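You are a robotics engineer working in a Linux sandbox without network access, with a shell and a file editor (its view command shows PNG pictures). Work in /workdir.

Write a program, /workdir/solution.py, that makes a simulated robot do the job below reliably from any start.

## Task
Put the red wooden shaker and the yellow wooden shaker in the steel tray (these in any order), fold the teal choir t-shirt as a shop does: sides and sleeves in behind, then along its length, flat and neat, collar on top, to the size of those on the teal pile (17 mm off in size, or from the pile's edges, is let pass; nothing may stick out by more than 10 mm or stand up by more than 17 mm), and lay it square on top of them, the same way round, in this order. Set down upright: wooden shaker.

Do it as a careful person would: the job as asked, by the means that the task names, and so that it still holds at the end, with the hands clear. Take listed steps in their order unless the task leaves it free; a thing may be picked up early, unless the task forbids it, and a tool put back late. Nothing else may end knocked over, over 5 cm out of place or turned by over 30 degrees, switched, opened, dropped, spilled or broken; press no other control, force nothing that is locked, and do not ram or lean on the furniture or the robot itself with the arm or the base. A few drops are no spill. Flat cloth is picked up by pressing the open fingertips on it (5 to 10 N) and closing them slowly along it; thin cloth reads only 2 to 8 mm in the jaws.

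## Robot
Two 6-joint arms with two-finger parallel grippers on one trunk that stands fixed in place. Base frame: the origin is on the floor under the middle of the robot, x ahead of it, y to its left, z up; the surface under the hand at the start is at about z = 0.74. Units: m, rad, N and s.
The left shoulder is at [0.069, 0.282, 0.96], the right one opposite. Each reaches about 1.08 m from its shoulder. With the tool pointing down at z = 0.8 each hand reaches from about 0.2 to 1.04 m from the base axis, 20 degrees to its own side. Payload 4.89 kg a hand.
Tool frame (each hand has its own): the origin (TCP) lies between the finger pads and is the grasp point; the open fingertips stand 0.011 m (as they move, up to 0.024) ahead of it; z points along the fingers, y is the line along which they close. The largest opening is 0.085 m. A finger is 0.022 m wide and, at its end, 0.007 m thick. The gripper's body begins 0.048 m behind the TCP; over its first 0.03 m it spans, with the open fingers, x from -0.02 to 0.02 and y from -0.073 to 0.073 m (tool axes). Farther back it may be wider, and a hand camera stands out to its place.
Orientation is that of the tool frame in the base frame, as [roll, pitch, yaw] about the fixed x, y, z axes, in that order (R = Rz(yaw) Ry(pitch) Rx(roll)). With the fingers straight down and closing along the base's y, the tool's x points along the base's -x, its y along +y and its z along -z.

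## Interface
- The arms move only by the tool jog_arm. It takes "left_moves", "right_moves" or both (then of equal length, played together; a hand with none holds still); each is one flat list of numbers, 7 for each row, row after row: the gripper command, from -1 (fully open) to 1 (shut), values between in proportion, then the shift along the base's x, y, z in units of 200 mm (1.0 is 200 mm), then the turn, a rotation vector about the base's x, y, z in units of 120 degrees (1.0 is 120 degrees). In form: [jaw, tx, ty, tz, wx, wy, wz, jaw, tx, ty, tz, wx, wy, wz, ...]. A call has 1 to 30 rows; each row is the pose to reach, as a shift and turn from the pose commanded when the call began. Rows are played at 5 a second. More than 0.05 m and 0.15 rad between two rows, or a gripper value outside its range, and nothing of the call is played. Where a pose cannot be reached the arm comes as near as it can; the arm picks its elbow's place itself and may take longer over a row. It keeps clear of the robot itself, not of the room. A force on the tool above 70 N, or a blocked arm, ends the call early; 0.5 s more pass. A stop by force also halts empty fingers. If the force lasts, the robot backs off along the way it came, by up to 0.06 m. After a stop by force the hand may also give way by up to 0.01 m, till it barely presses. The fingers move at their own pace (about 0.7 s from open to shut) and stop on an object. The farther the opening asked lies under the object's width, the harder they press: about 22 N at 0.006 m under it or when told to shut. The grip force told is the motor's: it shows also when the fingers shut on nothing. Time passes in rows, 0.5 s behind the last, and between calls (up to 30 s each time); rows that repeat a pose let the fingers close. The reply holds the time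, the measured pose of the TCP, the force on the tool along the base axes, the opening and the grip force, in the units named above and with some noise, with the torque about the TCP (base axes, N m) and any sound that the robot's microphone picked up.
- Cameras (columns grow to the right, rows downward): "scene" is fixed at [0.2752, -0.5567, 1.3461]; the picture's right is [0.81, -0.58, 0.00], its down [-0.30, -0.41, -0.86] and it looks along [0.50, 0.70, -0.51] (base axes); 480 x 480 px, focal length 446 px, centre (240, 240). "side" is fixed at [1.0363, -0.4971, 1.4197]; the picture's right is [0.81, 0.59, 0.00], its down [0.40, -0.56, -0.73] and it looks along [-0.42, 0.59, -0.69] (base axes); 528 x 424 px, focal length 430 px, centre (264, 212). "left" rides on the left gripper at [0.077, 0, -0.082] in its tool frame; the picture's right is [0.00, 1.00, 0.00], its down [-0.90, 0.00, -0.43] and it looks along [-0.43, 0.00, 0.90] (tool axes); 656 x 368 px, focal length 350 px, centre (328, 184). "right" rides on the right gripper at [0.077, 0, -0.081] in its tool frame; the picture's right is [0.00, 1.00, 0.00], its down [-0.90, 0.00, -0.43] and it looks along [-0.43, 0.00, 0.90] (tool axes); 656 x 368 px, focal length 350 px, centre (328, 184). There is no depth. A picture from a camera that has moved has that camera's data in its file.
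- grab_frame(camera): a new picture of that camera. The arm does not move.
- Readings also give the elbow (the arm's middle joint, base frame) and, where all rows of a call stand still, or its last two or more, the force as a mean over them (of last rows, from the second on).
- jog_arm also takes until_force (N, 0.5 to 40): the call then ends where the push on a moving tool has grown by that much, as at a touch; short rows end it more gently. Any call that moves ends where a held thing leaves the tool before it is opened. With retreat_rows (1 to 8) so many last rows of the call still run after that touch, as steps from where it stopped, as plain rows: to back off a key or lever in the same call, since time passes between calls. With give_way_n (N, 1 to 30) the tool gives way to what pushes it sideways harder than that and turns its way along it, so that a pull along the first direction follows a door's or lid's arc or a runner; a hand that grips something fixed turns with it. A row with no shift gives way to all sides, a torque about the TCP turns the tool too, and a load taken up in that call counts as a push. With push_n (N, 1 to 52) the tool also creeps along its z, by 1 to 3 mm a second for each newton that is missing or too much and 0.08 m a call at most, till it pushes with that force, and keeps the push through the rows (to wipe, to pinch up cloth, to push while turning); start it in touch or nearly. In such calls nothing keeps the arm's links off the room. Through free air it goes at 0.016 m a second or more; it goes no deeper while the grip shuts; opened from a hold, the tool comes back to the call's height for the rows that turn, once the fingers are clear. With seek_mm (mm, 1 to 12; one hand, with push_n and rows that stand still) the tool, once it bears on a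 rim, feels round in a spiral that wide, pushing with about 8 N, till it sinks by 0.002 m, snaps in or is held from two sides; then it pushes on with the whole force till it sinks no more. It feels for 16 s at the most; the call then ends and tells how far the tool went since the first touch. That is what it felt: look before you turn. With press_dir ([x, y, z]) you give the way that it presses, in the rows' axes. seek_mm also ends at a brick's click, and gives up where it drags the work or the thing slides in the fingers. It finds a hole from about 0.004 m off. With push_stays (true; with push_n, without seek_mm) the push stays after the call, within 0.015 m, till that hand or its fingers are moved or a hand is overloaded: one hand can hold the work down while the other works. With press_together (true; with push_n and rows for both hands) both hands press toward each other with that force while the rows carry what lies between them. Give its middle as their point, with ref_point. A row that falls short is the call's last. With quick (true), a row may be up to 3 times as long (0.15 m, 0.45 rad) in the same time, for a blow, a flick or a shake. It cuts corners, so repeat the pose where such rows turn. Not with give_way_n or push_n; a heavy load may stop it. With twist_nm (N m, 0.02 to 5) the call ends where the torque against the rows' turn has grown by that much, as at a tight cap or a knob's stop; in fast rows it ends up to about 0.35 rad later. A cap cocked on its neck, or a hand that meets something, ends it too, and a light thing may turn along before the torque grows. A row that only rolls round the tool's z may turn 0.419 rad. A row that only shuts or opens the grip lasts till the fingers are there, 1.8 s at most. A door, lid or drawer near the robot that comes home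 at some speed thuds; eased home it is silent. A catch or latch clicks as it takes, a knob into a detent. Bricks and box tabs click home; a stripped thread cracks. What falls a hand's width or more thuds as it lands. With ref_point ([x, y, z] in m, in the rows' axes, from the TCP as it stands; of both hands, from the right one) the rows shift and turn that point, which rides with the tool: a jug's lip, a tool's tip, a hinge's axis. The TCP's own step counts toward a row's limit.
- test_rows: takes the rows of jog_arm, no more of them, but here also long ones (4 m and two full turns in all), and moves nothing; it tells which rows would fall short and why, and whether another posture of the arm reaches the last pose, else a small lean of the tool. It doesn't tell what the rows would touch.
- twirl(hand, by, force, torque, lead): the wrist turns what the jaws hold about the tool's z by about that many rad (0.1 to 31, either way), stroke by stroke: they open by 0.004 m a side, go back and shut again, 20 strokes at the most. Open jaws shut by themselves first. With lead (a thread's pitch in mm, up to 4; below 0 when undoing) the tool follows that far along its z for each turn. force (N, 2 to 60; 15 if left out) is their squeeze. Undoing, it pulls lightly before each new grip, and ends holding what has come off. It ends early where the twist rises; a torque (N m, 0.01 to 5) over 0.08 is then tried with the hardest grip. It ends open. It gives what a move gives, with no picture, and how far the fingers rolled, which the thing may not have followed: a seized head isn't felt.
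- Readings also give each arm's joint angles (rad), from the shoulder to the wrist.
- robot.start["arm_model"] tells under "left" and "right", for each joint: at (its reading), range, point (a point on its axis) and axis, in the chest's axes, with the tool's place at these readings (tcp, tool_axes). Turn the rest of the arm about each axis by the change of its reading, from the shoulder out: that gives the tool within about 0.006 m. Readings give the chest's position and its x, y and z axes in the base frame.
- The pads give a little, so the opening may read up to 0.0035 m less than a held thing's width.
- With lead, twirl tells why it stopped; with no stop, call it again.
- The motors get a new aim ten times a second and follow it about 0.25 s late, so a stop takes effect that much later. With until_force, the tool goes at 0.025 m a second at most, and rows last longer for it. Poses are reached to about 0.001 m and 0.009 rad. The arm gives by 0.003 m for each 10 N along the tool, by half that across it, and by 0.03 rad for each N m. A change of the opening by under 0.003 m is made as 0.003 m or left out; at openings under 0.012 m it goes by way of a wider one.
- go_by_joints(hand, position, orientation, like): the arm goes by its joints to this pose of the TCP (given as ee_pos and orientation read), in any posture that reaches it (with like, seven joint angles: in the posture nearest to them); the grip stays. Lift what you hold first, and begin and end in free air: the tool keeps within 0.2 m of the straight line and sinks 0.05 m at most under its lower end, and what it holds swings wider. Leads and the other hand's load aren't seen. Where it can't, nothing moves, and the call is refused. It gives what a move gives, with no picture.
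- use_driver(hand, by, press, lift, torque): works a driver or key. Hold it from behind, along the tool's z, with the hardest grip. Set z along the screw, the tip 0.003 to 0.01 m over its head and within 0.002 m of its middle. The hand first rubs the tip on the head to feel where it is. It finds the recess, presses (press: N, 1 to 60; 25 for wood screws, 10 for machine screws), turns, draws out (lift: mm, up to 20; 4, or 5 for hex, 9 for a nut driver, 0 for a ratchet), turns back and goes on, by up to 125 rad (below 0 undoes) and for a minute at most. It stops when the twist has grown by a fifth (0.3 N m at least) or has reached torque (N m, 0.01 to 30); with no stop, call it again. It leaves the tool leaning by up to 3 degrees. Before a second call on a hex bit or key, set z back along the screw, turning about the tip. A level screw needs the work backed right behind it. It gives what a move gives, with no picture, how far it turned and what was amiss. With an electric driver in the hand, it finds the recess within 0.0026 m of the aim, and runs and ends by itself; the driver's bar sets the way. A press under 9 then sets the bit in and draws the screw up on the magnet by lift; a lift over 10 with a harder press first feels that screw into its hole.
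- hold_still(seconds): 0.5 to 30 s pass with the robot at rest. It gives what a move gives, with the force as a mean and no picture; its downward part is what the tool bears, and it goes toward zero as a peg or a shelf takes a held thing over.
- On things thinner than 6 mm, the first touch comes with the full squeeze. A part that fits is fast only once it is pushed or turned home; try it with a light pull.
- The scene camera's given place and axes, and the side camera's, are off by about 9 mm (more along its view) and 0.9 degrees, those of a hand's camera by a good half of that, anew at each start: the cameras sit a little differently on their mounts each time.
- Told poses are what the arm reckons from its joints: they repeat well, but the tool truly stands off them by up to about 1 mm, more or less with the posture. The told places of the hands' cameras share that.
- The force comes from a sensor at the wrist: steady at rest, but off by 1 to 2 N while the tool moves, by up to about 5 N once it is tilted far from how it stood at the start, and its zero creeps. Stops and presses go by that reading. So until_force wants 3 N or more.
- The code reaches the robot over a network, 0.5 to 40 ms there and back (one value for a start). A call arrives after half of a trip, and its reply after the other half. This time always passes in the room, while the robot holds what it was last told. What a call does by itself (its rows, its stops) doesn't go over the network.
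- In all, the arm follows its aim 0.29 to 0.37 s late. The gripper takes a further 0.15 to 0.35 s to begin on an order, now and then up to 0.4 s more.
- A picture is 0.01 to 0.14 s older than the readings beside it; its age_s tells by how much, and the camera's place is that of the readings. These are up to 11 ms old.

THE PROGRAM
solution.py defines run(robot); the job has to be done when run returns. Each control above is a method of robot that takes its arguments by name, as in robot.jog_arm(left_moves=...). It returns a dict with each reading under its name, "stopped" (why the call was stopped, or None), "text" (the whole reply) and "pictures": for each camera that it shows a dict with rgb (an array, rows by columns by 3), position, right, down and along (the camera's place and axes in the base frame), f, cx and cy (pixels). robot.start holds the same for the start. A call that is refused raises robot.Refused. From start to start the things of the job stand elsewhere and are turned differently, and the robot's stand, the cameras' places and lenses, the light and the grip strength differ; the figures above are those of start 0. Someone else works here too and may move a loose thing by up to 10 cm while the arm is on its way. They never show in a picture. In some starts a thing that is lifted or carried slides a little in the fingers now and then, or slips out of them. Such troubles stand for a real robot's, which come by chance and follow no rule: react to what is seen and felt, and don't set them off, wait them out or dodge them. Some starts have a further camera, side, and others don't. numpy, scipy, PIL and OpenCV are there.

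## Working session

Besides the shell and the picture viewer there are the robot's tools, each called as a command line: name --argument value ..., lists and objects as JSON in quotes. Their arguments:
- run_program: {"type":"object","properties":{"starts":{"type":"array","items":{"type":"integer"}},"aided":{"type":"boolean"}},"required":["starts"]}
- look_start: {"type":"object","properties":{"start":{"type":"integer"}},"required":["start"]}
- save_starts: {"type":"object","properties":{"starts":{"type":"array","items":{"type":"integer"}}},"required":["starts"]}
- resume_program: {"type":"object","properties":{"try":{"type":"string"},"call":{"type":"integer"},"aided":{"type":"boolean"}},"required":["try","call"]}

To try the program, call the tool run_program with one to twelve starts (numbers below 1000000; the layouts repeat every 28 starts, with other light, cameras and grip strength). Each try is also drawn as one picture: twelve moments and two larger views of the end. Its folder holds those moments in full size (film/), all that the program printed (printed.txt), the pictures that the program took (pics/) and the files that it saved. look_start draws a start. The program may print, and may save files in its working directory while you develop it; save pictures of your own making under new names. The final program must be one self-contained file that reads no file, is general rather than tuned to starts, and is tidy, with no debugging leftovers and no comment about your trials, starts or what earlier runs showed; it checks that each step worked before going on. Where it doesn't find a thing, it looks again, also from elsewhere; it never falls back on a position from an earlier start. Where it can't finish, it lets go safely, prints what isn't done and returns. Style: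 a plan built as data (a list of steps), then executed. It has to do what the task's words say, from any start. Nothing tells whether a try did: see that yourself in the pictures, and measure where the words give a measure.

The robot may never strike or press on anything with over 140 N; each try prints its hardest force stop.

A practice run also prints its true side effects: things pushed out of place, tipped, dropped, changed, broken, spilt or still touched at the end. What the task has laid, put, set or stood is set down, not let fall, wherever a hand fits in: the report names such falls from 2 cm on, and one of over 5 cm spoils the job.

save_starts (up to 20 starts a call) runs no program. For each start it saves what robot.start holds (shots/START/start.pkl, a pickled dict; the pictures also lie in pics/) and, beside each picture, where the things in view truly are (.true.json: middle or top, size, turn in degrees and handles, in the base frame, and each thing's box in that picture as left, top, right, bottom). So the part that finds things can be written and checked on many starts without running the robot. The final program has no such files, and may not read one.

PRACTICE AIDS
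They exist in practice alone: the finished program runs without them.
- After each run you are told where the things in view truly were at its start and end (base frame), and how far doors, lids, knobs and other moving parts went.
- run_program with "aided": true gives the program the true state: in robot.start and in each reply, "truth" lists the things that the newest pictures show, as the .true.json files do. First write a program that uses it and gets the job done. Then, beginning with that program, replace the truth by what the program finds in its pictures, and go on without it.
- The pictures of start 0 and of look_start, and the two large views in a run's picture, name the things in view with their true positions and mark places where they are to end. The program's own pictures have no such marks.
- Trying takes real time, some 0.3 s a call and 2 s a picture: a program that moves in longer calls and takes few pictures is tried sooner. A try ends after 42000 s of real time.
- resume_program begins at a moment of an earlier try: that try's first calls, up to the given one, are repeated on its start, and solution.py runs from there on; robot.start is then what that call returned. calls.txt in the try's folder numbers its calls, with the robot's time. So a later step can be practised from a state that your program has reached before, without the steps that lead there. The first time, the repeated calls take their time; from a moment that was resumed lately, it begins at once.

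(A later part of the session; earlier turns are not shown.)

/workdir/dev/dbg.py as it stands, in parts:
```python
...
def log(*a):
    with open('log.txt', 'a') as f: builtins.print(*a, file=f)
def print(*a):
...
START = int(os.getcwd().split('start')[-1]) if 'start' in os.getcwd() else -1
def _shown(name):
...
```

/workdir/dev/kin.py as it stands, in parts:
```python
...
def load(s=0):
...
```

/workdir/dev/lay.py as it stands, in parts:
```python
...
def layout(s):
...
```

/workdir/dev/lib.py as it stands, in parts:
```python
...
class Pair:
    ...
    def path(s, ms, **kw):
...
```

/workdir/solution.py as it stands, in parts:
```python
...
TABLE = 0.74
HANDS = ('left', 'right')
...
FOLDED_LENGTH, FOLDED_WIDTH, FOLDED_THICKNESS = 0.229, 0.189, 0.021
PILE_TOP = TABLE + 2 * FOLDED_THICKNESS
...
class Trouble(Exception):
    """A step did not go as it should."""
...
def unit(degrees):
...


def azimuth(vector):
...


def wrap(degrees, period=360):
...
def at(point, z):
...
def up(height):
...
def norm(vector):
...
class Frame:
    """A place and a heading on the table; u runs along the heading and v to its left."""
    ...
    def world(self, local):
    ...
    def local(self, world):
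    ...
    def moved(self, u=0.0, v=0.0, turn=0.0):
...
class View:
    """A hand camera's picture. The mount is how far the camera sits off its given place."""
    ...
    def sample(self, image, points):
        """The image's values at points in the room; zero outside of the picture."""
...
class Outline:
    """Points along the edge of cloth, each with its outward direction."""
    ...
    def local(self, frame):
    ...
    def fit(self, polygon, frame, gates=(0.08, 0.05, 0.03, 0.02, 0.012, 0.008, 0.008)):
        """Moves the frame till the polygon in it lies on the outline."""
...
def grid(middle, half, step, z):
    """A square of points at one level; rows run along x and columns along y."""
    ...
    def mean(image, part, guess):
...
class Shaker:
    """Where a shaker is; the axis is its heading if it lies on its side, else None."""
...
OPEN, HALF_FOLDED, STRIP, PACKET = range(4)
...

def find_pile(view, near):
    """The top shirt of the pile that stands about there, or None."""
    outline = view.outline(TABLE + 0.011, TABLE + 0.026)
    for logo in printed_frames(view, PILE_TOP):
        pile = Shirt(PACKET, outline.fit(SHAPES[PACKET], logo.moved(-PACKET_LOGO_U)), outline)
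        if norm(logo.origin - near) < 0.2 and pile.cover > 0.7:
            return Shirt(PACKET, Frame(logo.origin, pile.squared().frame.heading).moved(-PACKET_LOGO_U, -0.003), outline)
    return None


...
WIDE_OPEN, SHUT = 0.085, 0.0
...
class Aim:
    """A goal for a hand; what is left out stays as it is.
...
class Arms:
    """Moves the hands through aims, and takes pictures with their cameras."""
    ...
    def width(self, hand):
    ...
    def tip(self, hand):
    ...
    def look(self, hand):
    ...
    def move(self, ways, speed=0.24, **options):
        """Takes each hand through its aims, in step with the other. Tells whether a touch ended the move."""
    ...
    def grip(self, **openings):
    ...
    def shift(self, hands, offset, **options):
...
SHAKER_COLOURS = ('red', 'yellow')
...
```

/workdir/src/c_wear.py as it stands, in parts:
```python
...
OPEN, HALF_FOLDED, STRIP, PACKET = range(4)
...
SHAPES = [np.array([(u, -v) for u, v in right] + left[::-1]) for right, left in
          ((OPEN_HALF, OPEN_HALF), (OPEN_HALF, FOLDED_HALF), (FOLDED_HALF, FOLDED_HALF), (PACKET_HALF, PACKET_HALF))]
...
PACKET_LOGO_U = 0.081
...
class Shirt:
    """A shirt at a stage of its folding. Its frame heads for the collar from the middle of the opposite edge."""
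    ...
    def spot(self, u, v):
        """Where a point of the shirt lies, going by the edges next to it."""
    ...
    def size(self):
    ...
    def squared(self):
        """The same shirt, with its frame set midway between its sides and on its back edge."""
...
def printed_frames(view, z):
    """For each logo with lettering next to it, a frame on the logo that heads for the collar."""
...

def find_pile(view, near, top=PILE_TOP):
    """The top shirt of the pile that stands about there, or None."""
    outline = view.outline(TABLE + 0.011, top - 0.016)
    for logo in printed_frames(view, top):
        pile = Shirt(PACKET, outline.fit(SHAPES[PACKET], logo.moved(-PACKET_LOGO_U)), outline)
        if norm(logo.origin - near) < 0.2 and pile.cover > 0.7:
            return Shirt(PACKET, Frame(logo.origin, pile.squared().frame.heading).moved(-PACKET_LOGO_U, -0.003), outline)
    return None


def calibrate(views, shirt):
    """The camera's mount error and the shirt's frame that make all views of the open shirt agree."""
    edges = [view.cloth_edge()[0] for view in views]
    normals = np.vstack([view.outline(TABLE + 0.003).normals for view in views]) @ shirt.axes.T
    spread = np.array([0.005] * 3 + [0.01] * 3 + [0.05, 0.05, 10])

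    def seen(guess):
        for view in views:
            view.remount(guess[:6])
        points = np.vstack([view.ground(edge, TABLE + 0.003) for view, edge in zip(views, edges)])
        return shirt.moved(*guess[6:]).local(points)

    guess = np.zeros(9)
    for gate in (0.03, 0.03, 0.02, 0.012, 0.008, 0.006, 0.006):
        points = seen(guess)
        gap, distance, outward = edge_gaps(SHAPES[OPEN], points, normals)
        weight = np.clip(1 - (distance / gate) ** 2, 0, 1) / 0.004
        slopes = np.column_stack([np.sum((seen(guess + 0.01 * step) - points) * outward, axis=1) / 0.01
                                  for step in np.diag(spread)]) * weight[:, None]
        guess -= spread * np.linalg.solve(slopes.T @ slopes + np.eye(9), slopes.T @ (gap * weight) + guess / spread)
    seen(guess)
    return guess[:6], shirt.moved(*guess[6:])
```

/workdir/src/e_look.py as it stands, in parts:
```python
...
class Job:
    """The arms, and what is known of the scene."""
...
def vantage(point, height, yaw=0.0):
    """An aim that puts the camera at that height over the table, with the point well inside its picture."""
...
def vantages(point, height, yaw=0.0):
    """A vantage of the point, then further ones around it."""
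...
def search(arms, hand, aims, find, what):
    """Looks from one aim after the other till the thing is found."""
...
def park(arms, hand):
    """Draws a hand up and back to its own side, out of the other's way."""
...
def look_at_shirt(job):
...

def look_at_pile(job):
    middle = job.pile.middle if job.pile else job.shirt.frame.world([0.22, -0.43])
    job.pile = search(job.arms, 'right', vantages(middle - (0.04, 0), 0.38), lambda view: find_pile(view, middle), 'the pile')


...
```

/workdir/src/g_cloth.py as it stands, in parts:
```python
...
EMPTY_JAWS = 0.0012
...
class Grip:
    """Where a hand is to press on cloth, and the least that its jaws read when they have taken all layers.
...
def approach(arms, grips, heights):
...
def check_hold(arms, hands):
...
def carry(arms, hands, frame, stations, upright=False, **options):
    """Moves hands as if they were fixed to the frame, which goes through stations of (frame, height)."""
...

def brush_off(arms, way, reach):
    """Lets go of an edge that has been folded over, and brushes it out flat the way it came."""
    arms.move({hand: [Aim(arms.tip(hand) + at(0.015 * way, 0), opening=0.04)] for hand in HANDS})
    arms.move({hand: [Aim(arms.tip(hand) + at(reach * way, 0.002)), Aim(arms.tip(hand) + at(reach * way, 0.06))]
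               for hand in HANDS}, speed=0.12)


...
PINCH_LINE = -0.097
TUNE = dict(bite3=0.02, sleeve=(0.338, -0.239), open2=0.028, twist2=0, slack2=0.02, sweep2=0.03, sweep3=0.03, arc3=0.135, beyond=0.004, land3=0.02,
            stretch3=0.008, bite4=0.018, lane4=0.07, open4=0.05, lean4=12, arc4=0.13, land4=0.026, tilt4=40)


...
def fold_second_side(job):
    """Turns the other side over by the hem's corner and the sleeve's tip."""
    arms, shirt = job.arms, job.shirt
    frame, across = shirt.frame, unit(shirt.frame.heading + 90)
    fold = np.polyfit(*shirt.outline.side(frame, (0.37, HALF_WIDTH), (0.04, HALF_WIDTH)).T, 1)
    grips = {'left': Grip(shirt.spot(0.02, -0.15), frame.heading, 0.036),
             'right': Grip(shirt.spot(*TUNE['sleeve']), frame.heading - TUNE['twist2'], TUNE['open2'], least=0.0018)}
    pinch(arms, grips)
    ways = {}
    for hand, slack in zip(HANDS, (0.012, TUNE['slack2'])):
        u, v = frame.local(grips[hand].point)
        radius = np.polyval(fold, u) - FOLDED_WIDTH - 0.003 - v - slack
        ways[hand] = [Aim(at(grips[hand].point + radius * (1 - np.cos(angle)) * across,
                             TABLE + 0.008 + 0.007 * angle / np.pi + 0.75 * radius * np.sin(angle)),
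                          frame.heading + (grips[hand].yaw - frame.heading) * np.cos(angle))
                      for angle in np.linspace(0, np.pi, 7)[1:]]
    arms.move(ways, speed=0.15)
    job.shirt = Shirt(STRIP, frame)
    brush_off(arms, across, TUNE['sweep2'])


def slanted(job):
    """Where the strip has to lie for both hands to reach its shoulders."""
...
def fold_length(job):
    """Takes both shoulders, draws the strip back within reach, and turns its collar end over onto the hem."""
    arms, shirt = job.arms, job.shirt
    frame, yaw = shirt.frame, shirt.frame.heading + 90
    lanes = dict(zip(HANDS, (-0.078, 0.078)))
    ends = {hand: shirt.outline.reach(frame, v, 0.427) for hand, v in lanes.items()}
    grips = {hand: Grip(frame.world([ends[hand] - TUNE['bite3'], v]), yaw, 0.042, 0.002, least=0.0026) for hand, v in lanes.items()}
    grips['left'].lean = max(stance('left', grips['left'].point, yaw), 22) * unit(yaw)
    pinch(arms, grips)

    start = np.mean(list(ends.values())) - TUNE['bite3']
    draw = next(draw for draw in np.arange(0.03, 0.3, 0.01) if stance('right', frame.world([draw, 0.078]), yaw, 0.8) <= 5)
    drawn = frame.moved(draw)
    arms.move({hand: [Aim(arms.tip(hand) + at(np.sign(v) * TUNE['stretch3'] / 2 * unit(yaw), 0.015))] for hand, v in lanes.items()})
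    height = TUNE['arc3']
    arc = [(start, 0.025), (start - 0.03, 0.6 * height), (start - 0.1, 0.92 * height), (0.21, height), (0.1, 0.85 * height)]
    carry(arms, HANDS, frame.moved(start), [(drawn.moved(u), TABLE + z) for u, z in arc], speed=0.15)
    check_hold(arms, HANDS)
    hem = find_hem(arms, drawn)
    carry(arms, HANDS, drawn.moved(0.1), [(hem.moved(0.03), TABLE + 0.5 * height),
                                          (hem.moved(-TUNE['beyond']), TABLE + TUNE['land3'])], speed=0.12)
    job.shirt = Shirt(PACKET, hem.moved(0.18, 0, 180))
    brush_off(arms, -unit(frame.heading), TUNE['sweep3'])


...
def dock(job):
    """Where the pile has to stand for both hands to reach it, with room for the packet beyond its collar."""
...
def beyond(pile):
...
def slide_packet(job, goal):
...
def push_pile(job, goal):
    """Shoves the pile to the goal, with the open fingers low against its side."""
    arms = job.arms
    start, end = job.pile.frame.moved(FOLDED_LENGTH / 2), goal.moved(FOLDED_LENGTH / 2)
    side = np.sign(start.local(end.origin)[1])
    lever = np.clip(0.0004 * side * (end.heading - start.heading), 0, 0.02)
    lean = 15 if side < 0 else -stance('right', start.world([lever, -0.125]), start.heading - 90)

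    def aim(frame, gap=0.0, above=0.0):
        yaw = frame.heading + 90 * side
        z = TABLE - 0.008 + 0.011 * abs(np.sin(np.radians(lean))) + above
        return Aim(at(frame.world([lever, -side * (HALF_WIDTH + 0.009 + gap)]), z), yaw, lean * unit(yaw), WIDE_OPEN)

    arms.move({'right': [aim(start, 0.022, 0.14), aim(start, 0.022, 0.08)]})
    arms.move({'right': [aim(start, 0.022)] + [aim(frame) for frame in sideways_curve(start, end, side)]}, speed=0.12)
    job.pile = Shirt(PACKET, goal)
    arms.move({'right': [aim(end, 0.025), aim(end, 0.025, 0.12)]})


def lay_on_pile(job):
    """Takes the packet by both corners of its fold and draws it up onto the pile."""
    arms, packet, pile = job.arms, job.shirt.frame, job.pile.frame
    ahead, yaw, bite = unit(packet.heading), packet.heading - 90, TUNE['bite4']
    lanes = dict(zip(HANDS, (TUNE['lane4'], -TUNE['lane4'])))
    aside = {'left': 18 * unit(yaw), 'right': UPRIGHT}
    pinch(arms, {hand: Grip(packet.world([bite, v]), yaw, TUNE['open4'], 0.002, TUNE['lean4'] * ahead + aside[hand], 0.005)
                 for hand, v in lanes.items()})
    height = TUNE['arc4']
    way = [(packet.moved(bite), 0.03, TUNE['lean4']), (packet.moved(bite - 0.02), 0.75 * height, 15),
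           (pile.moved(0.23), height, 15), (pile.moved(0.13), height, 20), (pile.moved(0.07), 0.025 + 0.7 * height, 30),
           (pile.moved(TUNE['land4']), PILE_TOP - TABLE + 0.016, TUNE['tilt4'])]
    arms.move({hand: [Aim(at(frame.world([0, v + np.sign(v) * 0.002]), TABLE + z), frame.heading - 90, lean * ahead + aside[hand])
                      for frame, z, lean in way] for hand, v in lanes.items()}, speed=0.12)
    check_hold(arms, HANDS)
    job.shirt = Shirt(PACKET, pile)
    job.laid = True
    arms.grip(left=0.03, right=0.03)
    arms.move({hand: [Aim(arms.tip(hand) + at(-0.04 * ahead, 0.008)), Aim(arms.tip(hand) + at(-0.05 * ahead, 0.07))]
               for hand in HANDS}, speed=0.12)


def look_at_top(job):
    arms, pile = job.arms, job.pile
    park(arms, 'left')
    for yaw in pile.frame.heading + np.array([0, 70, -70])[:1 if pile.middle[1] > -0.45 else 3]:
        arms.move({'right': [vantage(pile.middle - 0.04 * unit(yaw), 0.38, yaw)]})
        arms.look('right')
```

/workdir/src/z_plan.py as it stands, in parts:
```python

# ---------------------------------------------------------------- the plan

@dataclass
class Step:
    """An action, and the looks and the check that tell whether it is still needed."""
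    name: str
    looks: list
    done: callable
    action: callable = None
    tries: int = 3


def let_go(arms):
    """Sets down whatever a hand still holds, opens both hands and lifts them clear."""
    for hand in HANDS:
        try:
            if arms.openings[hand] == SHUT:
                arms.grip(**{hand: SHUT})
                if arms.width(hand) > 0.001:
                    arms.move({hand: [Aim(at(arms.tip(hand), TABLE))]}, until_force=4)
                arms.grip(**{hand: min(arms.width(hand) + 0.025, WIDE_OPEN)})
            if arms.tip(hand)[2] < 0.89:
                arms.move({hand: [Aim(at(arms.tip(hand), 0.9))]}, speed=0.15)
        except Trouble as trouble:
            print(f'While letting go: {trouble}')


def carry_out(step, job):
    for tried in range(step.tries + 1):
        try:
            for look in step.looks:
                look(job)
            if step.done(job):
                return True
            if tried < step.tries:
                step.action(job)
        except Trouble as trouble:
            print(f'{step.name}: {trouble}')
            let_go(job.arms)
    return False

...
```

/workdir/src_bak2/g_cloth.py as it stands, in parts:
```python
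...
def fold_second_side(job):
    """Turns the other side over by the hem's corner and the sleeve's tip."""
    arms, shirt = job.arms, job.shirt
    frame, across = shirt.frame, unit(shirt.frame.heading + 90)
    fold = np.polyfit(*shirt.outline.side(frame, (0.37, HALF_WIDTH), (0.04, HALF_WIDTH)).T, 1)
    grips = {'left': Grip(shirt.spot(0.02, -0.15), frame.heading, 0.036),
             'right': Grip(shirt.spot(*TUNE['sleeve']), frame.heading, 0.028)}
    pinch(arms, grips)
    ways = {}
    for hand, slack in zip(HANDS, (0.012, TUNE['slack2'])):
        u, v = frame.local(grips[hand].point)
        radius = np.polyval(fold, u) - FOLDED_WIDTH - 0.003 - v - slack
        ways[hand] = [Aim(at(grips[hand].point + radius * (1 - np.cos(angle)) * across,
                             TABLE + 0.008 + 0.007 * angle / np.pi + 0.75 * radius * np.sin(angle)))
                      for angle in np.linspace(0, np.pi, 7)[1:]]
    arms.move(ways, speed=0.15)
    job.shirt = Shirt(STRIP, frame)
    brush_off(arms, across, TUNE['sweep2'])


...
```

```bash
cd /workdir && python - <<'E'
def sub(f,a,b):
    s=open(f).read(); assert s.count(a)==1,(f,a,s.count(a)); open(f,'w').write(s.replace(a,b))
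f='src/c_wear.py'
sub(f,'''def find_pile(view, near, top=PILE_TOP):
    """The top shirt of the pile that stands about there, or None."""
    outline = view.outline(TABLE + 0.011, top - 0.016)
    for logo in printed_frames(view, top):
''','''def find_pile(view, near):
    """The top shirt of the pile that stands about there, or None."""
    outline = view.outline(TABLE + 0.011, TABLE + 0.026)
    for logo in printed_frames(view, PILE_TOP):
''')
sub(f,'''def calibrate(views, shirt):''','''def find_stack(view, near):
    """The pile that stands about there with the shirt on top, or None."""
    outline = view.outline(TABLE + 0.011, PILE_TOP + 0.003)
    for logo in printed_frames(view, PILE_TOP + FOLDED_THICKNESS):
        stack = Shirt(PACKET, outline.fit(SHAPES[PACKET], logo.moved(-PACKET_LOGO_U)), outline)
        if norm(logo.origin - near) < 0.2 and stack.cover > 0.55:
            return stack.squared()
    return None


def calibrate(views, shirt):''')
f='src/e_look.py'
sub(f,'''def look_at_pile(job):
    middle = job.pile.middle if job.pile else job.shirt.frame.world([0.22, -0.43])
    job.pile = search(job.arms, 'right', vantages(middle - (0.04, 0), 0.38), lambda view: find_pile(view, middle), 'the pile')
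''','''def sight_pile(job):
    middle = job.pile.middle if job.pile else job.shirt.frame.world([0.22, -0.43])
    find = find_stack if job.laid else find_pile
    return search(job.arms, 'right', vantages(middle - (0.04, 0), 0.38), lambda view: find(view, middle), 'the pile')


def look_at_pile(job):
    job.pile = sight_pile(job)
''')
f='src/g_cloth.py'
sub(f,'''def brush_off(arms, way, reach):
    """Lets go of an edge that has been folded over, and brushes it out flat the way it came."""
    arms.move({hand: [Aim(arms.tip(hand) + at(0.015 * way, 0), opening=0.04)] for hand in HANDS})
    arms.move({hand: [Aim(arms.tip(hand) + at(reach * way, 0.002)), Aim(arms.tip(hand) + at(reach * way, 0.06))]
''','''def brush_off(arms, way, rise):
    """Lets go of an edge that has been folded over, and brushes it out flat the way it came."""
    arms.move({hand: [Aim(arms.tip(hand) + at(0.015 * way, 0), opening=0.04)] for hand in HANDS})
    arms.move({hand: [Aim(arms.tip(hand) + at(0.03 * way, rise)), Aim(arms.tip(hand) + at(0.03 * way, 0.06))]
''')
sub(f,'''TUNE = dict(bite3=0.02, sleeve=(0.338, -0.239), open2=0.028, twist2=0, slack2=0.02, sweep2=0.03, sweep3=0.03, arc3=0.135, beyond=0.004, land3=0.02,
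            stretch3=0.008, bite4=0.018, lane4=0.07, open4=0.05, lean4=12, arc4=0.13, land4=0.026, tilt4=40)
''','''TUNE = dict(bite3=0.02, rise3=0.008, arc3=0.115, bias3=0.03, beyond=0.004, land3=0.02,
            stretch3=0.008, bite4=0.018, lane4=0.07, open4=0.05, lean4=12, arc4=0.14, land4=0.026, tilt4=40)
''')
sub(f,'''Grip(shirt.spot(*TUNE['sleeve']), frame.heading - TUNE['twist2'], TUNE['open2'], least=0.0018)}''','''Grip(shirt.spot(0.336, -0.234), frame.heading, 0.04)}''')
sub(f,'''(0.012, TUNE['slack2'])''','''(0.012, 0.02)''')
sub(f,'''0.75 * radius * np.sin(angle)),
                          frame.heading + (grips[hand].yaw - frame.heading) * np.cos(angle))
''','''0.75 * radius * np.sin(angle)))
''')
sub(f,'''brush_off(arms, across, TUNE['sweep2'])''','''brush_off(arms, across, 0.002)''')
sub(f,'''    height = TUNE['arc3']
    arc = [(start, 0.025), (start - 0.03, 0.6 * height), (start - 0.1, 0.92 * height), (0.21, height), (0.1, 0.85 * height)]
    carry(arms, HANDS, frame.moved(start), [(drawn.moved(u), TABLE + z) for u, z in arc], speed=0.15)
    check_hold(arms, HANDS)
    hem = find_hem(arms, drawn)
    carry(arms, HANDS, drawn.moved(0.1), [(hem.moved(0.03), TABLE + 0.5 * height),
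                                          (hem.moved(-TUNE['beyond']), TABLE + TUNE['land3'])], speed=0.12)
''','''    height, bias = TUNE['arc3'], TUNE['bias3']
    arc = [(start, 0, 0.025), (start - 0.03, 0, 0.6 * height), (start - 0.1, 0.8 * bias, 0.92 * height), (0.21, bias, height),
           (0.1, 0.004 + 0.5 * bias, 0.85 * height)]
    carry(arms, HANDS, frame.moved(start), [(drawn.moved(u, v), TABLE + z) for u, v, z in arc], speed=0.15)
    check_hold(arms, HANDS)
    hem = find_hem(arms, drawn)
    carry(arms, HANDS, drawn.moved(*arc[-1][:2]), [(hem.moved(0.03, 0.1 * bias), TABLE + 0.5 * height),
                                                   (hem.moved(-TUNE['beyond']), TABLE + TUNE['land3'])], speed=0.12)
''')
sub(f,'''brush_off(arms, -unit(frame.heading), TUNE['sweep3'])''','''brush_off(arms, -unit(frame.heading), TUNE['rise3'])''')
sub(f,'''    side = np.sign(start.local(end.origin)[1])
''','''    ahead, aside = start.local(end.origin)
    if abs(ahead) > 2 * abs(aside):
        raise Trouble('the pile cannot be pushed there from its side')
    side = np.sign(aside)
''')
sub(f,'''arms, packet, pile = job.arms, job.shirt.frame, job.pile.frame
''','''arms, packet, pile = job.arms, job.shirt.frame, job.pile.frame.moved(0, -0.004)
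''')
sub(f,'''    job.shirt = Shirt(PACKET, pile)
    job.laid = True
''','')
s=open(f).read(); i=s.index('def look_at_top(job):')
open(f,'w').write(s[:i]+'''def look_for_packet(job):
    """Looks whether the packet still lies beyond the pile, and finds it there or on top."""
    arms, place = job.arms, Shirt(PACKET, beyond(job.pile.frame)).middle
    park(arms, 'left')
    arms.move({'right': [vantage(place, 0.33)]})
    view = arms.look('right')
    job.laid = view.sample(view.teal, grid(place, 0.07, 0.01, TABLE)).mean() < 0.1
    if job.laid:
        job.shirt = sight_pile(job)
    else:
        look_at_shirt(job)
''')
open('src/z_plan.py','w').write('''

# ---------------------------------------------------------------- the plan

LET_PASS = 0.017


@dataclass
class Step:
    """An action, with the look and the check that tell whether it is still needed.

    A step without an action only checks; if it is not met, that is reported and the plan goes on.
    """
    name: str
    look: callable
    done: callable
    action: callable = None
    tries: int = 3


def lies_at(shirt, goal, distance, angle):
    frame = shirt.frame
    return norm(frame.origin - goal.origin) < distance and abs(wrap(frame.heading - goal.heading)) < angle


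def has_pile_size(job):
    return all(abs(np.array(job.shirt.size()) - (FOLDED_LENGTH, FOLDED_WIDTH)) <= LET_PASS)


PLAN = [
    Step('look the table over', None, lambda job: job.shirt_side is not None, survey),
    Step('put the shakers in the tray', look_at_shakers, shakers_in_tray, put_shaker_in_tray, tries=10),
    Step('fold the first side in', look_at_shirt, lambda job: job.shirt.stage >= HALF_FOLDED, fold_first_side),
    Step('fold the second side in', look_at_shirt, lambda job: job.shirt.stage >= STRIP, fold_second_side),
    Step('turn the strip', look_at_shirt, lambda job: lies_at(job.shirt, slanted(job), 0.03, 7), turn_strip),
    Step('fold it along its length', look_at_shirt, lambda job: job.shirt.stage == PACKET, fold_length),
    Step("have it at the pile's size", None, has_pile_size),
    Step('make room for the pile', look_at_shirt, lambda job: lies_at(job.shirt, beyond(dock(job)), 0.025, 8),
         lambda job: slide_packet(job, beyond(dock(job)))),
    Step('fetch the pile', look_at_pile, lambda job: lies_at(job.pile, dock(job), 0.05, 15),
         lambda job: push_pile(job, dock(job))),
    Step('line the shirt up with the pile', look_at_shirt, lambda job: lies_at(job.shirt, beyond(job.pile.frame), 0.012, 4),
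         lambda job: slide_packet(job, beyond(job.pile.frame))),
    Step('lay the shirt on the pile', look_for_packet, lambda job: job.laid, lay_on_pile),
    Step('have it square on the pile', None, lambda job: lies_at(job.shirt, job.pile.frame, LET_PASS, 6)),
    Step('put the pile back', look_at_pile, lambda job: lies_at(job.pile, job.pile_home, 0.035, 15),
         lambda job: push_pile(job, job.pile_home)),
    Step('have the shakers still in the tray', look_at_shakers, shakers_in_tray),
]


def let_go(job):
    """Sets down on the table whatever the hands still hold, opens them and lifts them clear."""
    arms = job.arms
    shut = [hand for hand in HANDS if arms.openings[hand] == SHUT]
    if shut:
        arms.grip(**dict.fromkeys(shut, SHUT))
        holding = [hand for hand in shut if arms.width(hand) > EMPTY_JAWS]
        if holding:
            x, _, z = np.min([arms.tip(hand) for hand in holding], axis=0)
            if x < job.table_edge:
                arms.shift(holding, np.array([job.table_edge + 0.3 - x, 0, 0]), speed=0.15)
            arms.shift(holding, up(TABLE - z), until_force=4)
        arms.grip(**{hand: min(arms.width(hand) + 0.025, WIDE_OPEN) for hand in shut})
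    low = [hand for hand in HANDS if arms.tip(hand)[2] < 0.89]
    if low:
        arms.move({hand: [Aim(at(arms.tip(hand), 0.9))] for hand in low}, speed=0.15)


def carry_out(step, job):
    """Looks, checks and acts in turn till the step is done or its tries are spent. Tells which."""
    for tries_left in range(step.tries if step.action else 0, -1, -1):
        try:
            if step.look:
                step.look(job)
            if step.done(job):
                return True
            if tries_left:
                step.action(job)
        except Trouble as trouble:
            print(f'{step.name}: {trouble}')
            try:
                let_go(job)
            except Trouble as further:
                print(f'letting go: {further}')
    return False


def run(robot):
    job, not_done = Job(Arms(robot)), []
    for index, step in enumerate(PLAN):
        if not carry_out(step, job):
            not_done += PLAN[index:] if step.action else [step]
            if step.action:
                break
    print('Not done: ' + '; '.join(step.name for step in not_done) if not_done else 'The job is done.')
''')
E
cat > dev/k6.py <<'E'

ORDER = [56, 57, 58, 59, 60, 61, 62, 63, 64, 65, 66, 67]
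K = ORDER.index(START) if START in ORDER else 0
TUNE.update(bias3=(0.02, 0.04)[K % 2], arc3=(0.11, 0.125)[K // 2 % 2], rise3=(0.005, 0.009, 0.013)[K // 4])
log(TUNE)
_fh = find_hem
def find_hem(arms, frame):
    r = _fh(arms, frame); log('     hem', frame.local(r.origin)); return r
_shown('find_stack')

def look_at_top(job):
    arms, pile = job.arms, job.pile
    for yaw in pile.frame.heading + np.array([0, 70, -70]):
        arms.move({'right': [vantage(pile.middle - 0.04 * unit(yaw), 0.38, yaw)]})
        arms.look('right')

def press_test(job):
    arms, frame = job.arms, job.pile.frame
    for u, v, turn in ((0.016, 0, 0), (0.1, -0.075, 90), (0.14, -0.075, 90)):
        yaw = frame.heading + turn
        g = Grip(frame.world([u, v]), yaw, WIDE_OPEN, 0.042 + 0.015)
        approach(arms, {'right': g}, (0.06, 0.005))
        arms.shift(['right'], up(-0.035), until_force=15)
        arms.shift(['right'], up(0.06))
    arms.move({'right': [vantage(job.pile.middle - (0.04, 0), 0.38)]})
    arms.look('right')

PLAN.insert(-1, Step('dev look', look_at_top, lambda job: True))
if K % 3 == 0: PLAN.append(Step('dev press', press_test, lambda job: True))
E
cat src/*.py dev/dbg.py dev/k6.py > solution.py && python -c "
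import ast;ast.parse(open('/workdir/solution.py').read())" && python -m pyflakes solution.py 2>/dev/null | head; cat dev/t16.py; cat dev/k2.py
```

```text
exec(open('/workdir/dev/load.py').read())
for s in range(28):
    l=layout(s); t=l['tray'][0]; p=l['pile'][0]
    job=Job(None,table_edge=.635 if s in(20,24) else .59,tray=Frame(np.array(t['centre'][:2]),t['yaw']))
    home=Frame(np.array(p['centre'][:2]),p['yaw']+90); D=dock(job); end=D.moved(FOLDED_LENGTH/2); P=beyond(D)
    F=sideways_curve(home,end,1); k=[np.radians(b.heading-a.heading)/norm(b.origin-a.origin) for a,b in zip(F,F[1:])]
    R=rectangle(.229,.189); pk=P.moved(.1145)
    edge=np.vstack([np.linspace(a,b,8) for a,b in zip(R,np.roll(R,-1,0))])
    clear=min((abs(pk.local(f.world(edge)))-(.1145,.0945)).max(1).min() for f in F)
    lever=np.clip(.0004*(end.heading-home.heading),0,.02)
    tc=outside_of(job.tray,pk.world(edge)).min()
    yaw=-62; ah=unit(28)
    def extra(hand,pt,z,lean,yaw=yaw):
        st=np.hstack([at(pt,z),yaw,lean]); ax=reaching(hand,st)[1]; return np.degrees(np.arccos(min(1,ax[:,2]@tool(yaw,lean)[:,2])))
    print(s,'k %.1f %.1f'%(min(k),max(k)),'need off %.3f %.3f'%(min(k)*.0064-lever,max(k)*.0064-lever),'clear %.3f tray %.3f'%(clear,tc),'xmin %.2f'%(min(f.origin[0] for f in F)-job.table_edge),
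      'lean',stance('right',home.world([lever,-.125]),home.heading-90),'Lx %.0f Rx %.0f slide %.0f ret %.0f'%(extra('left',P.world([.018,.07]),.745,12*ah+18*unit(yaw)),extra('right',P.world([.018,-.07]),.745,12*ah),extra('right',P.world([.1,0]),.74,UPRIGHT,20),extra('right',home.world([lever,.104]),.735,15*unit(home.heading-90),home.heading-90)))

# dry run: cloth steps in the air
_reach = reaching; _tip = Arms.tip; DRY = [0.0]
def reaching(hand, state):
    p, R = _reach(hand, state); return p + up(DRY[0]), R
Arms.tip = lambda self, hand: _tip(self, hand) - up(DRY[0])
_mv = Arms.move
def _move(self, ways, speed=0.24, **options):
    if not DRY[0]: return _mv(self, ways, speed, **options)
    if 'until_force' in options:
        _mv(self, {h: [Aim(self.tip(h) - up(0.012))] for h in ways}); return True
    return _mv(self, ways, speed)
Arms.move = _move
def check_hold(arms, hands): pass
def find_hem(arms, frame): return frame
def synth(shirt):
    P = shirt.frame.world(SHAPES[shirt.stage]); pts, ns = [], []
    for a, b in zip(P, np.roll(P, -1, 0)):
        for q in np.linspace(a, b, int(norm(b - a) / 0.002) + 1): pts.append(q); ns.append(unit(azimuth(b - a) - 90))
    return Shirt(shirt.stage, shirt.frame, Outline(np.array(pts), np.array(ns)))
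def fake_look(job):
    DRY[0] = 0.02
    stage, middle = job.shirt.stage, job.shirt.middle
    yaw = wrap(job.shirt.frame.heading + 90, 180) if stage in (HALF_FOLDED, STRIP) else 0
    park(job.arms, 'left')
    job.arms.move({'right': [vantage(middle - 0.05 * unit(yaw), (0.47, 0.45, 0.4, 0.32)[stage], yaw)]})
    job.shirt = synth(job.shirt)
def let_go(arms):
    log(arms.reading['text'][:900]); raise SystemError
for s in PLAN[2:]:
    s.looks = [fake_look if l is look_at_shirt else l for l in s.looks]
del PLAN[-1]
_run = run
def run(robot):
    try: _run(robot)
    except SystemError: pass
```

```bash
cd /workdir && sed -i 's/^ORDER = .*/ORDER = [56, 57, 58, 59, 60, 61, 65, 67, 69, 75, 80, 82]/' dev/k6.py && cat src/*.py dev/dbg.py dev/k6.py > solution.py && cat > dev/mock.py <<'E'
# offline smoke test of solution.py: an ideal robot, and perception replaced by what the plan expects
import sys,os,pickle,numpy as np
sys.path.insert(0,'/workdir/dev'); os.makedirs('/tmp/mock',exist_ok=True); os.chdir('/tmp/mock'); open('log.txt','w').close()
exec(compile(open('/workdir/solution.py').read(),'solution','exec'),globals())
from lay import layout
class Robot:
    class Refused(Exception): pass
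    def __init__(s):
        s.start=pickle.load(open('/workdir/shots/0/start.pkl','rb')); s.r=dict(s.start); s.rows=0; s.calls=0; s.r['clock']=0
    def jog_arm(s,**k):
        r=dict(s.r,stopped=None,text=''); s.calls+=1
        for h in HANDS:
            if f'{h}_moves' not in k: continue
            m=np.array(k[f'{h}_moves']).reshape(-1,7); assert len(m)<=30; n=len(m)
            d=np.diff(np.vstack([np.zeros(7),m]),axis=0); assert norm(d[:,1:4]).max()*.2<=.05
            shift=m[-1,1:4]*.2
            if 'until_force' in k and shift[2]<-0.02 and k['until_force']!=6: shift[2]+=0.012; r['stopped']='by as much as was asked'
            r[f'{h}_ee_pos']=np.array(r[f'{h}_ee_pos'])+shift
            r[f'{h}_orientation']=(Rotation.from_rotvec(m[-1,4:]*np.radians(120))*Rotation.from_euler('xyz',r[f'{h}_orientation'])).as_euler('xyz')
            r[f'{h}_width']=max((1-m[-1,0])/2*.085,HELD[0])
        s.rows+=n; r['clock']+=n/5+.5; s.r=r; return r
    def grab_frame(s,camera): return s.start
HELD=[0.0415]
def synth(shirt):
    P = shirt.frame.world(SHAPES[shirt.stage]); pts, ns = [], []
    for a, b in zip(P, np.roll(P, -1, 0)):
        for q in np.linspace(a, b, int(norm(b - a) / 0.002) + 1): pts.append(q); ns.append(unit(azimuth(b - a) - 90))
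    return Shirt(shirt.stage, shirt.frame, Outline(np.array(pts), np.array(ns)))
_Job=Job
def Job(a): 
    J[0]=_Job(a); return J[0]
J=[None]
_move=move_shaker
def move_shaker(job,colour,other,place,floor,new_yaw):
    _move(job,colour,other,place,floor,new_yaw); SH[colour]=Shaker(np.array(place))
def find_shirt(view,stages,near,within=.2):
    if J[0].shakers: HELD[0]=0.006
    return synth(J[0].shirt or S0)
def find_pile(view,near): return synth(J[0].pile or P0)
find_stack=find_pile
def calibrate(views,shirt): return np.zeros(6),shirt
def find_table_edge(view): return EDGE
def find_tray(view): return T0_
def find_shaker(view,colour): return Shaker(SH[colour].place.copy())
def foot_row(v,c): return 0
def find_hem(arms,frame): return frame
_lay=lay_on_pile; LAID=[0]
def lay(job): _lay(job); LAID[0]=1
for st in PLAN:
    if st.action is _lay: st.action=lay
View.sample=lambda self,image,points: np.array([0.0 if LAID[0] else 1.0])
_init=View.__init__; CACHE={}
def init(self,*a):
    if not CACHE: _init(self,*a); CACHE.update(self.__dict__)
    self.__dict__.update(CACHE)
View.__init__=init
for s in map(int,sys.argv[1:] or range(28)):
    l=layout(s); t=l['tray'][0]; p=l['pile'][0]; LAID[0]=0; HELD[0]=.0415
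    EDGE=.635 if s in(20,24) else .59; T0_=Frame(np.array(t['centre'][:2]),t['yaw']); P0=Shirt(PACKET,Frame(np.array(p['centre'][:2]),p['yaw']+90).moved(-.1145))
    c=np.array(l['shirt'][0]['own_corners'])[:,:2]; S0=Shirt(OPEN,Frame((c[0]+c[1])/2,azimuth(c[2]+c[3]-c[0]-c[1])))
    SH=dict(zip(SHAKER_COLOURS,[Shaker(np.array(x['centre'][:2])) for x in l['shakers']]))
    R=Robot(); sys.stdout.write(f'{s} '); run(R); sys.stdout.write(f"   calls {R.calls} t {R.r['clock']:.0f}\n")
E
cat dev/lay.py; python dev/mock.py 0 9 24
```

```text
import pickle,glob,numpy as np
def survey(s): return pickle.load(open(glob.glob(f'/workdir/runs/01[567]_start{s}/survey.pkl')[0],'rb'))
def layout(s):
    S=survey(s); th={}
    for v in S.values():
        for t in v['truth']: th[(t['name'],tuple(t.get('centre',t.get('top'))))]=t
    g=lambda n:[t for t in th.values() if t['name']==n]
    return dict(shirt=g('teal choir t-shirt'),tray=g('steel tray'),shakers=g('wooden shaker'),pile=sorted(g('folded teal t-shirt'),key=lambda t:-t['centre'][2]),other=[t for t in th.values() if t['name'] not in('teal choir t-shirt','steel tray','wooden shaker','folded teal t-shirt','choir tray')])
if __name__=='__main__':
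    for s in range(28):
        l=layout(s); sh=l['shirt'][0]; c=np.array(sh['own_corners']); o=(c[0]+c[1])/2
        print(s,'hem',o[:2].round(3),'tray',[(t['centre'][:2],t['yaw']) for t in l['tray']],'pile',[(t['centre'][:2],t['yaw']+90) for t in l['pile'][:1]],len(l['pile']),len(l['shakers']),len(l['shirt']),[(t['name'][:8],t['centre'][:2]) for t in l['other']])
0 The job is done.
   calls 117 t 232
9 The job is done.
   calls 117 t 231
24 The job is done.
   calls 117 t 232
```

```bash
cd /workdir && python dev/mock.py | grep -v calls | grep -v "job is done"; grep -n "" /tmp/mock/log.txt | tail -30 | cut -c1-170
```

```text
4472:[4444] push_pile t=196.7 real=19 r: [ 0.631 -0.213  0.815] y=-62 l=15 w=0.085 F=[0.0, 0.0, 0.0] 
4473:[4445] push_pile t=201.0 real=19 r: [ 0.734 -0.41   0.735] y=-69 l=15 w=0.085 F=[0.0, 0.0, 0.0] 
4474:[4446] push_pile t=205.1 real=19 r: [ 0.821 -0.65   0.735] y=-63 l=15 w=0.085 F=[0.0, 0.0, 0.0] 
4475:[4447] push_pile t=206.4 real=19 r: [ 0.81  -0.627  0.855] y=-63 l=15 w=0.085 F=[0.0, 0.0, 0.0] 
4476:[4448] sight_pile/search t=208.7 real=19 r: [ 0.729 -0.745  1.014] y=-0 l=0 w=0.085 F=[0.0, 0.0, 0.0] 
4477:[4449] LOOK right sight_pile/search
4478:[4450] look_at_top t=210.0 real=19 r: [ 0.743 -0.806  1.014] y=27 l=0 w=0.085 F=[0.0, 0.0, 0.0] 
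4479:[4451] LOOK right look_at_top
4480:[4452] look_at_top t=212.5 real=19 r: [ 0.879 -0.878  1.014] y=97 l=17 w=0.085 F=[0.0, 0.0, 0.0] 
4481:[4453] LOOK right look_at_top
4482:[4454] look_at_top t=216.8 real=19 r: [ 0.765 -0.653  1.014] y=-43 l=0 w=0.085 F=[0.0, 0.0, 0.0] 
4483:[4455] LOOK right look_at_top
4484:[4456] look_at_shakers/search t=218.9 real=19 l: [0.648 0.009 1.054] y=0 l=0 w=0.085 F=[0.0, 0.0, 0.0] 
4485:[4457] LOOK left look_at_shakers/search
4486:[4458] look_closely/search t=220.6 real=19 l: [0.819 0.073 0.874] y=-0 l=0 w=0.085 F=[0.0, 0.0, 0.0] 
4487:[4459] LOOK left look_closely/search
4488:[4460] look_closely/search t=221.5 real=19 l: [0.889 0.087 0.874] y=0 l=0 w=0.085 F=[0.0, 0.0, 0.0] 
4489:[4461] LOOK left look_closely/search
4490:[4462] press_test/approach t=224.4 real=19 r: [ 0.78  -0.787  0.802] y=27 l=0 w=0.085 F=[0.0, 0.0, 0.0] 
4491:[4463] press_test t=225.1 real=19 r: [ 0.78  -0.787  0.779] y=27 l=0 w=0.085 F=[0.0, 0.0, 0.0] by as much as was asked
4492:[4464] press_test t=226.0 real=19 r: [ 0.78  -0.787  0.839] y=27 l=0 w=0.085 F=[0.0, 0.0, 0.0] 
4493:[4465] press_test/approach t=229.5 real=19 r: [ 0.889 -0.815  0.808] y=117 l=22 w=0.085 F=[0.0, 0.0, 0.0] 
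4494:[4466] press_test t=230.2 real=19 r: [ 0.889 -0.815  0.785] y=117 l=22 w=0.085 F=[0.0, 0.0, 0.0] by as much as was asked
4495:[4467] press_test t=231.1 real=19 r: [ 0.889 -0.815  0.845] y=117 l=22 w=0.085 F=[0.0, 0.0, 0.0] 
4496:[4468] press_test/approach t=232.2 real=19 r: [ 0.925 -0.797  0.808] y=117 l=24 w=0.085 F=[0.0, 0.0, 0.0] 
4497:[4469] press_test t=232.9 real=19 r: [ 0.925 -0.797  0.785] y=117 l=24 w=0.085 F=[0.0, 0.0, 0.0] by as much as was asked
4498:[4470] press_test t=233.8 real=19 r: [ 0.925 -0.797  0.845] y=117 l=24 w=0.085 F=[0.0, 0.0, 0.0] 
4499:[4471] press_test t=237.5 real=19 r: [ 0.729 -0.745  1.014] y=0 l=0 w=0.085 F=[0.0, 0.0, 0.0] 
4500:[4472] LOOK right press_test
4501:PRINT The job is done.
```

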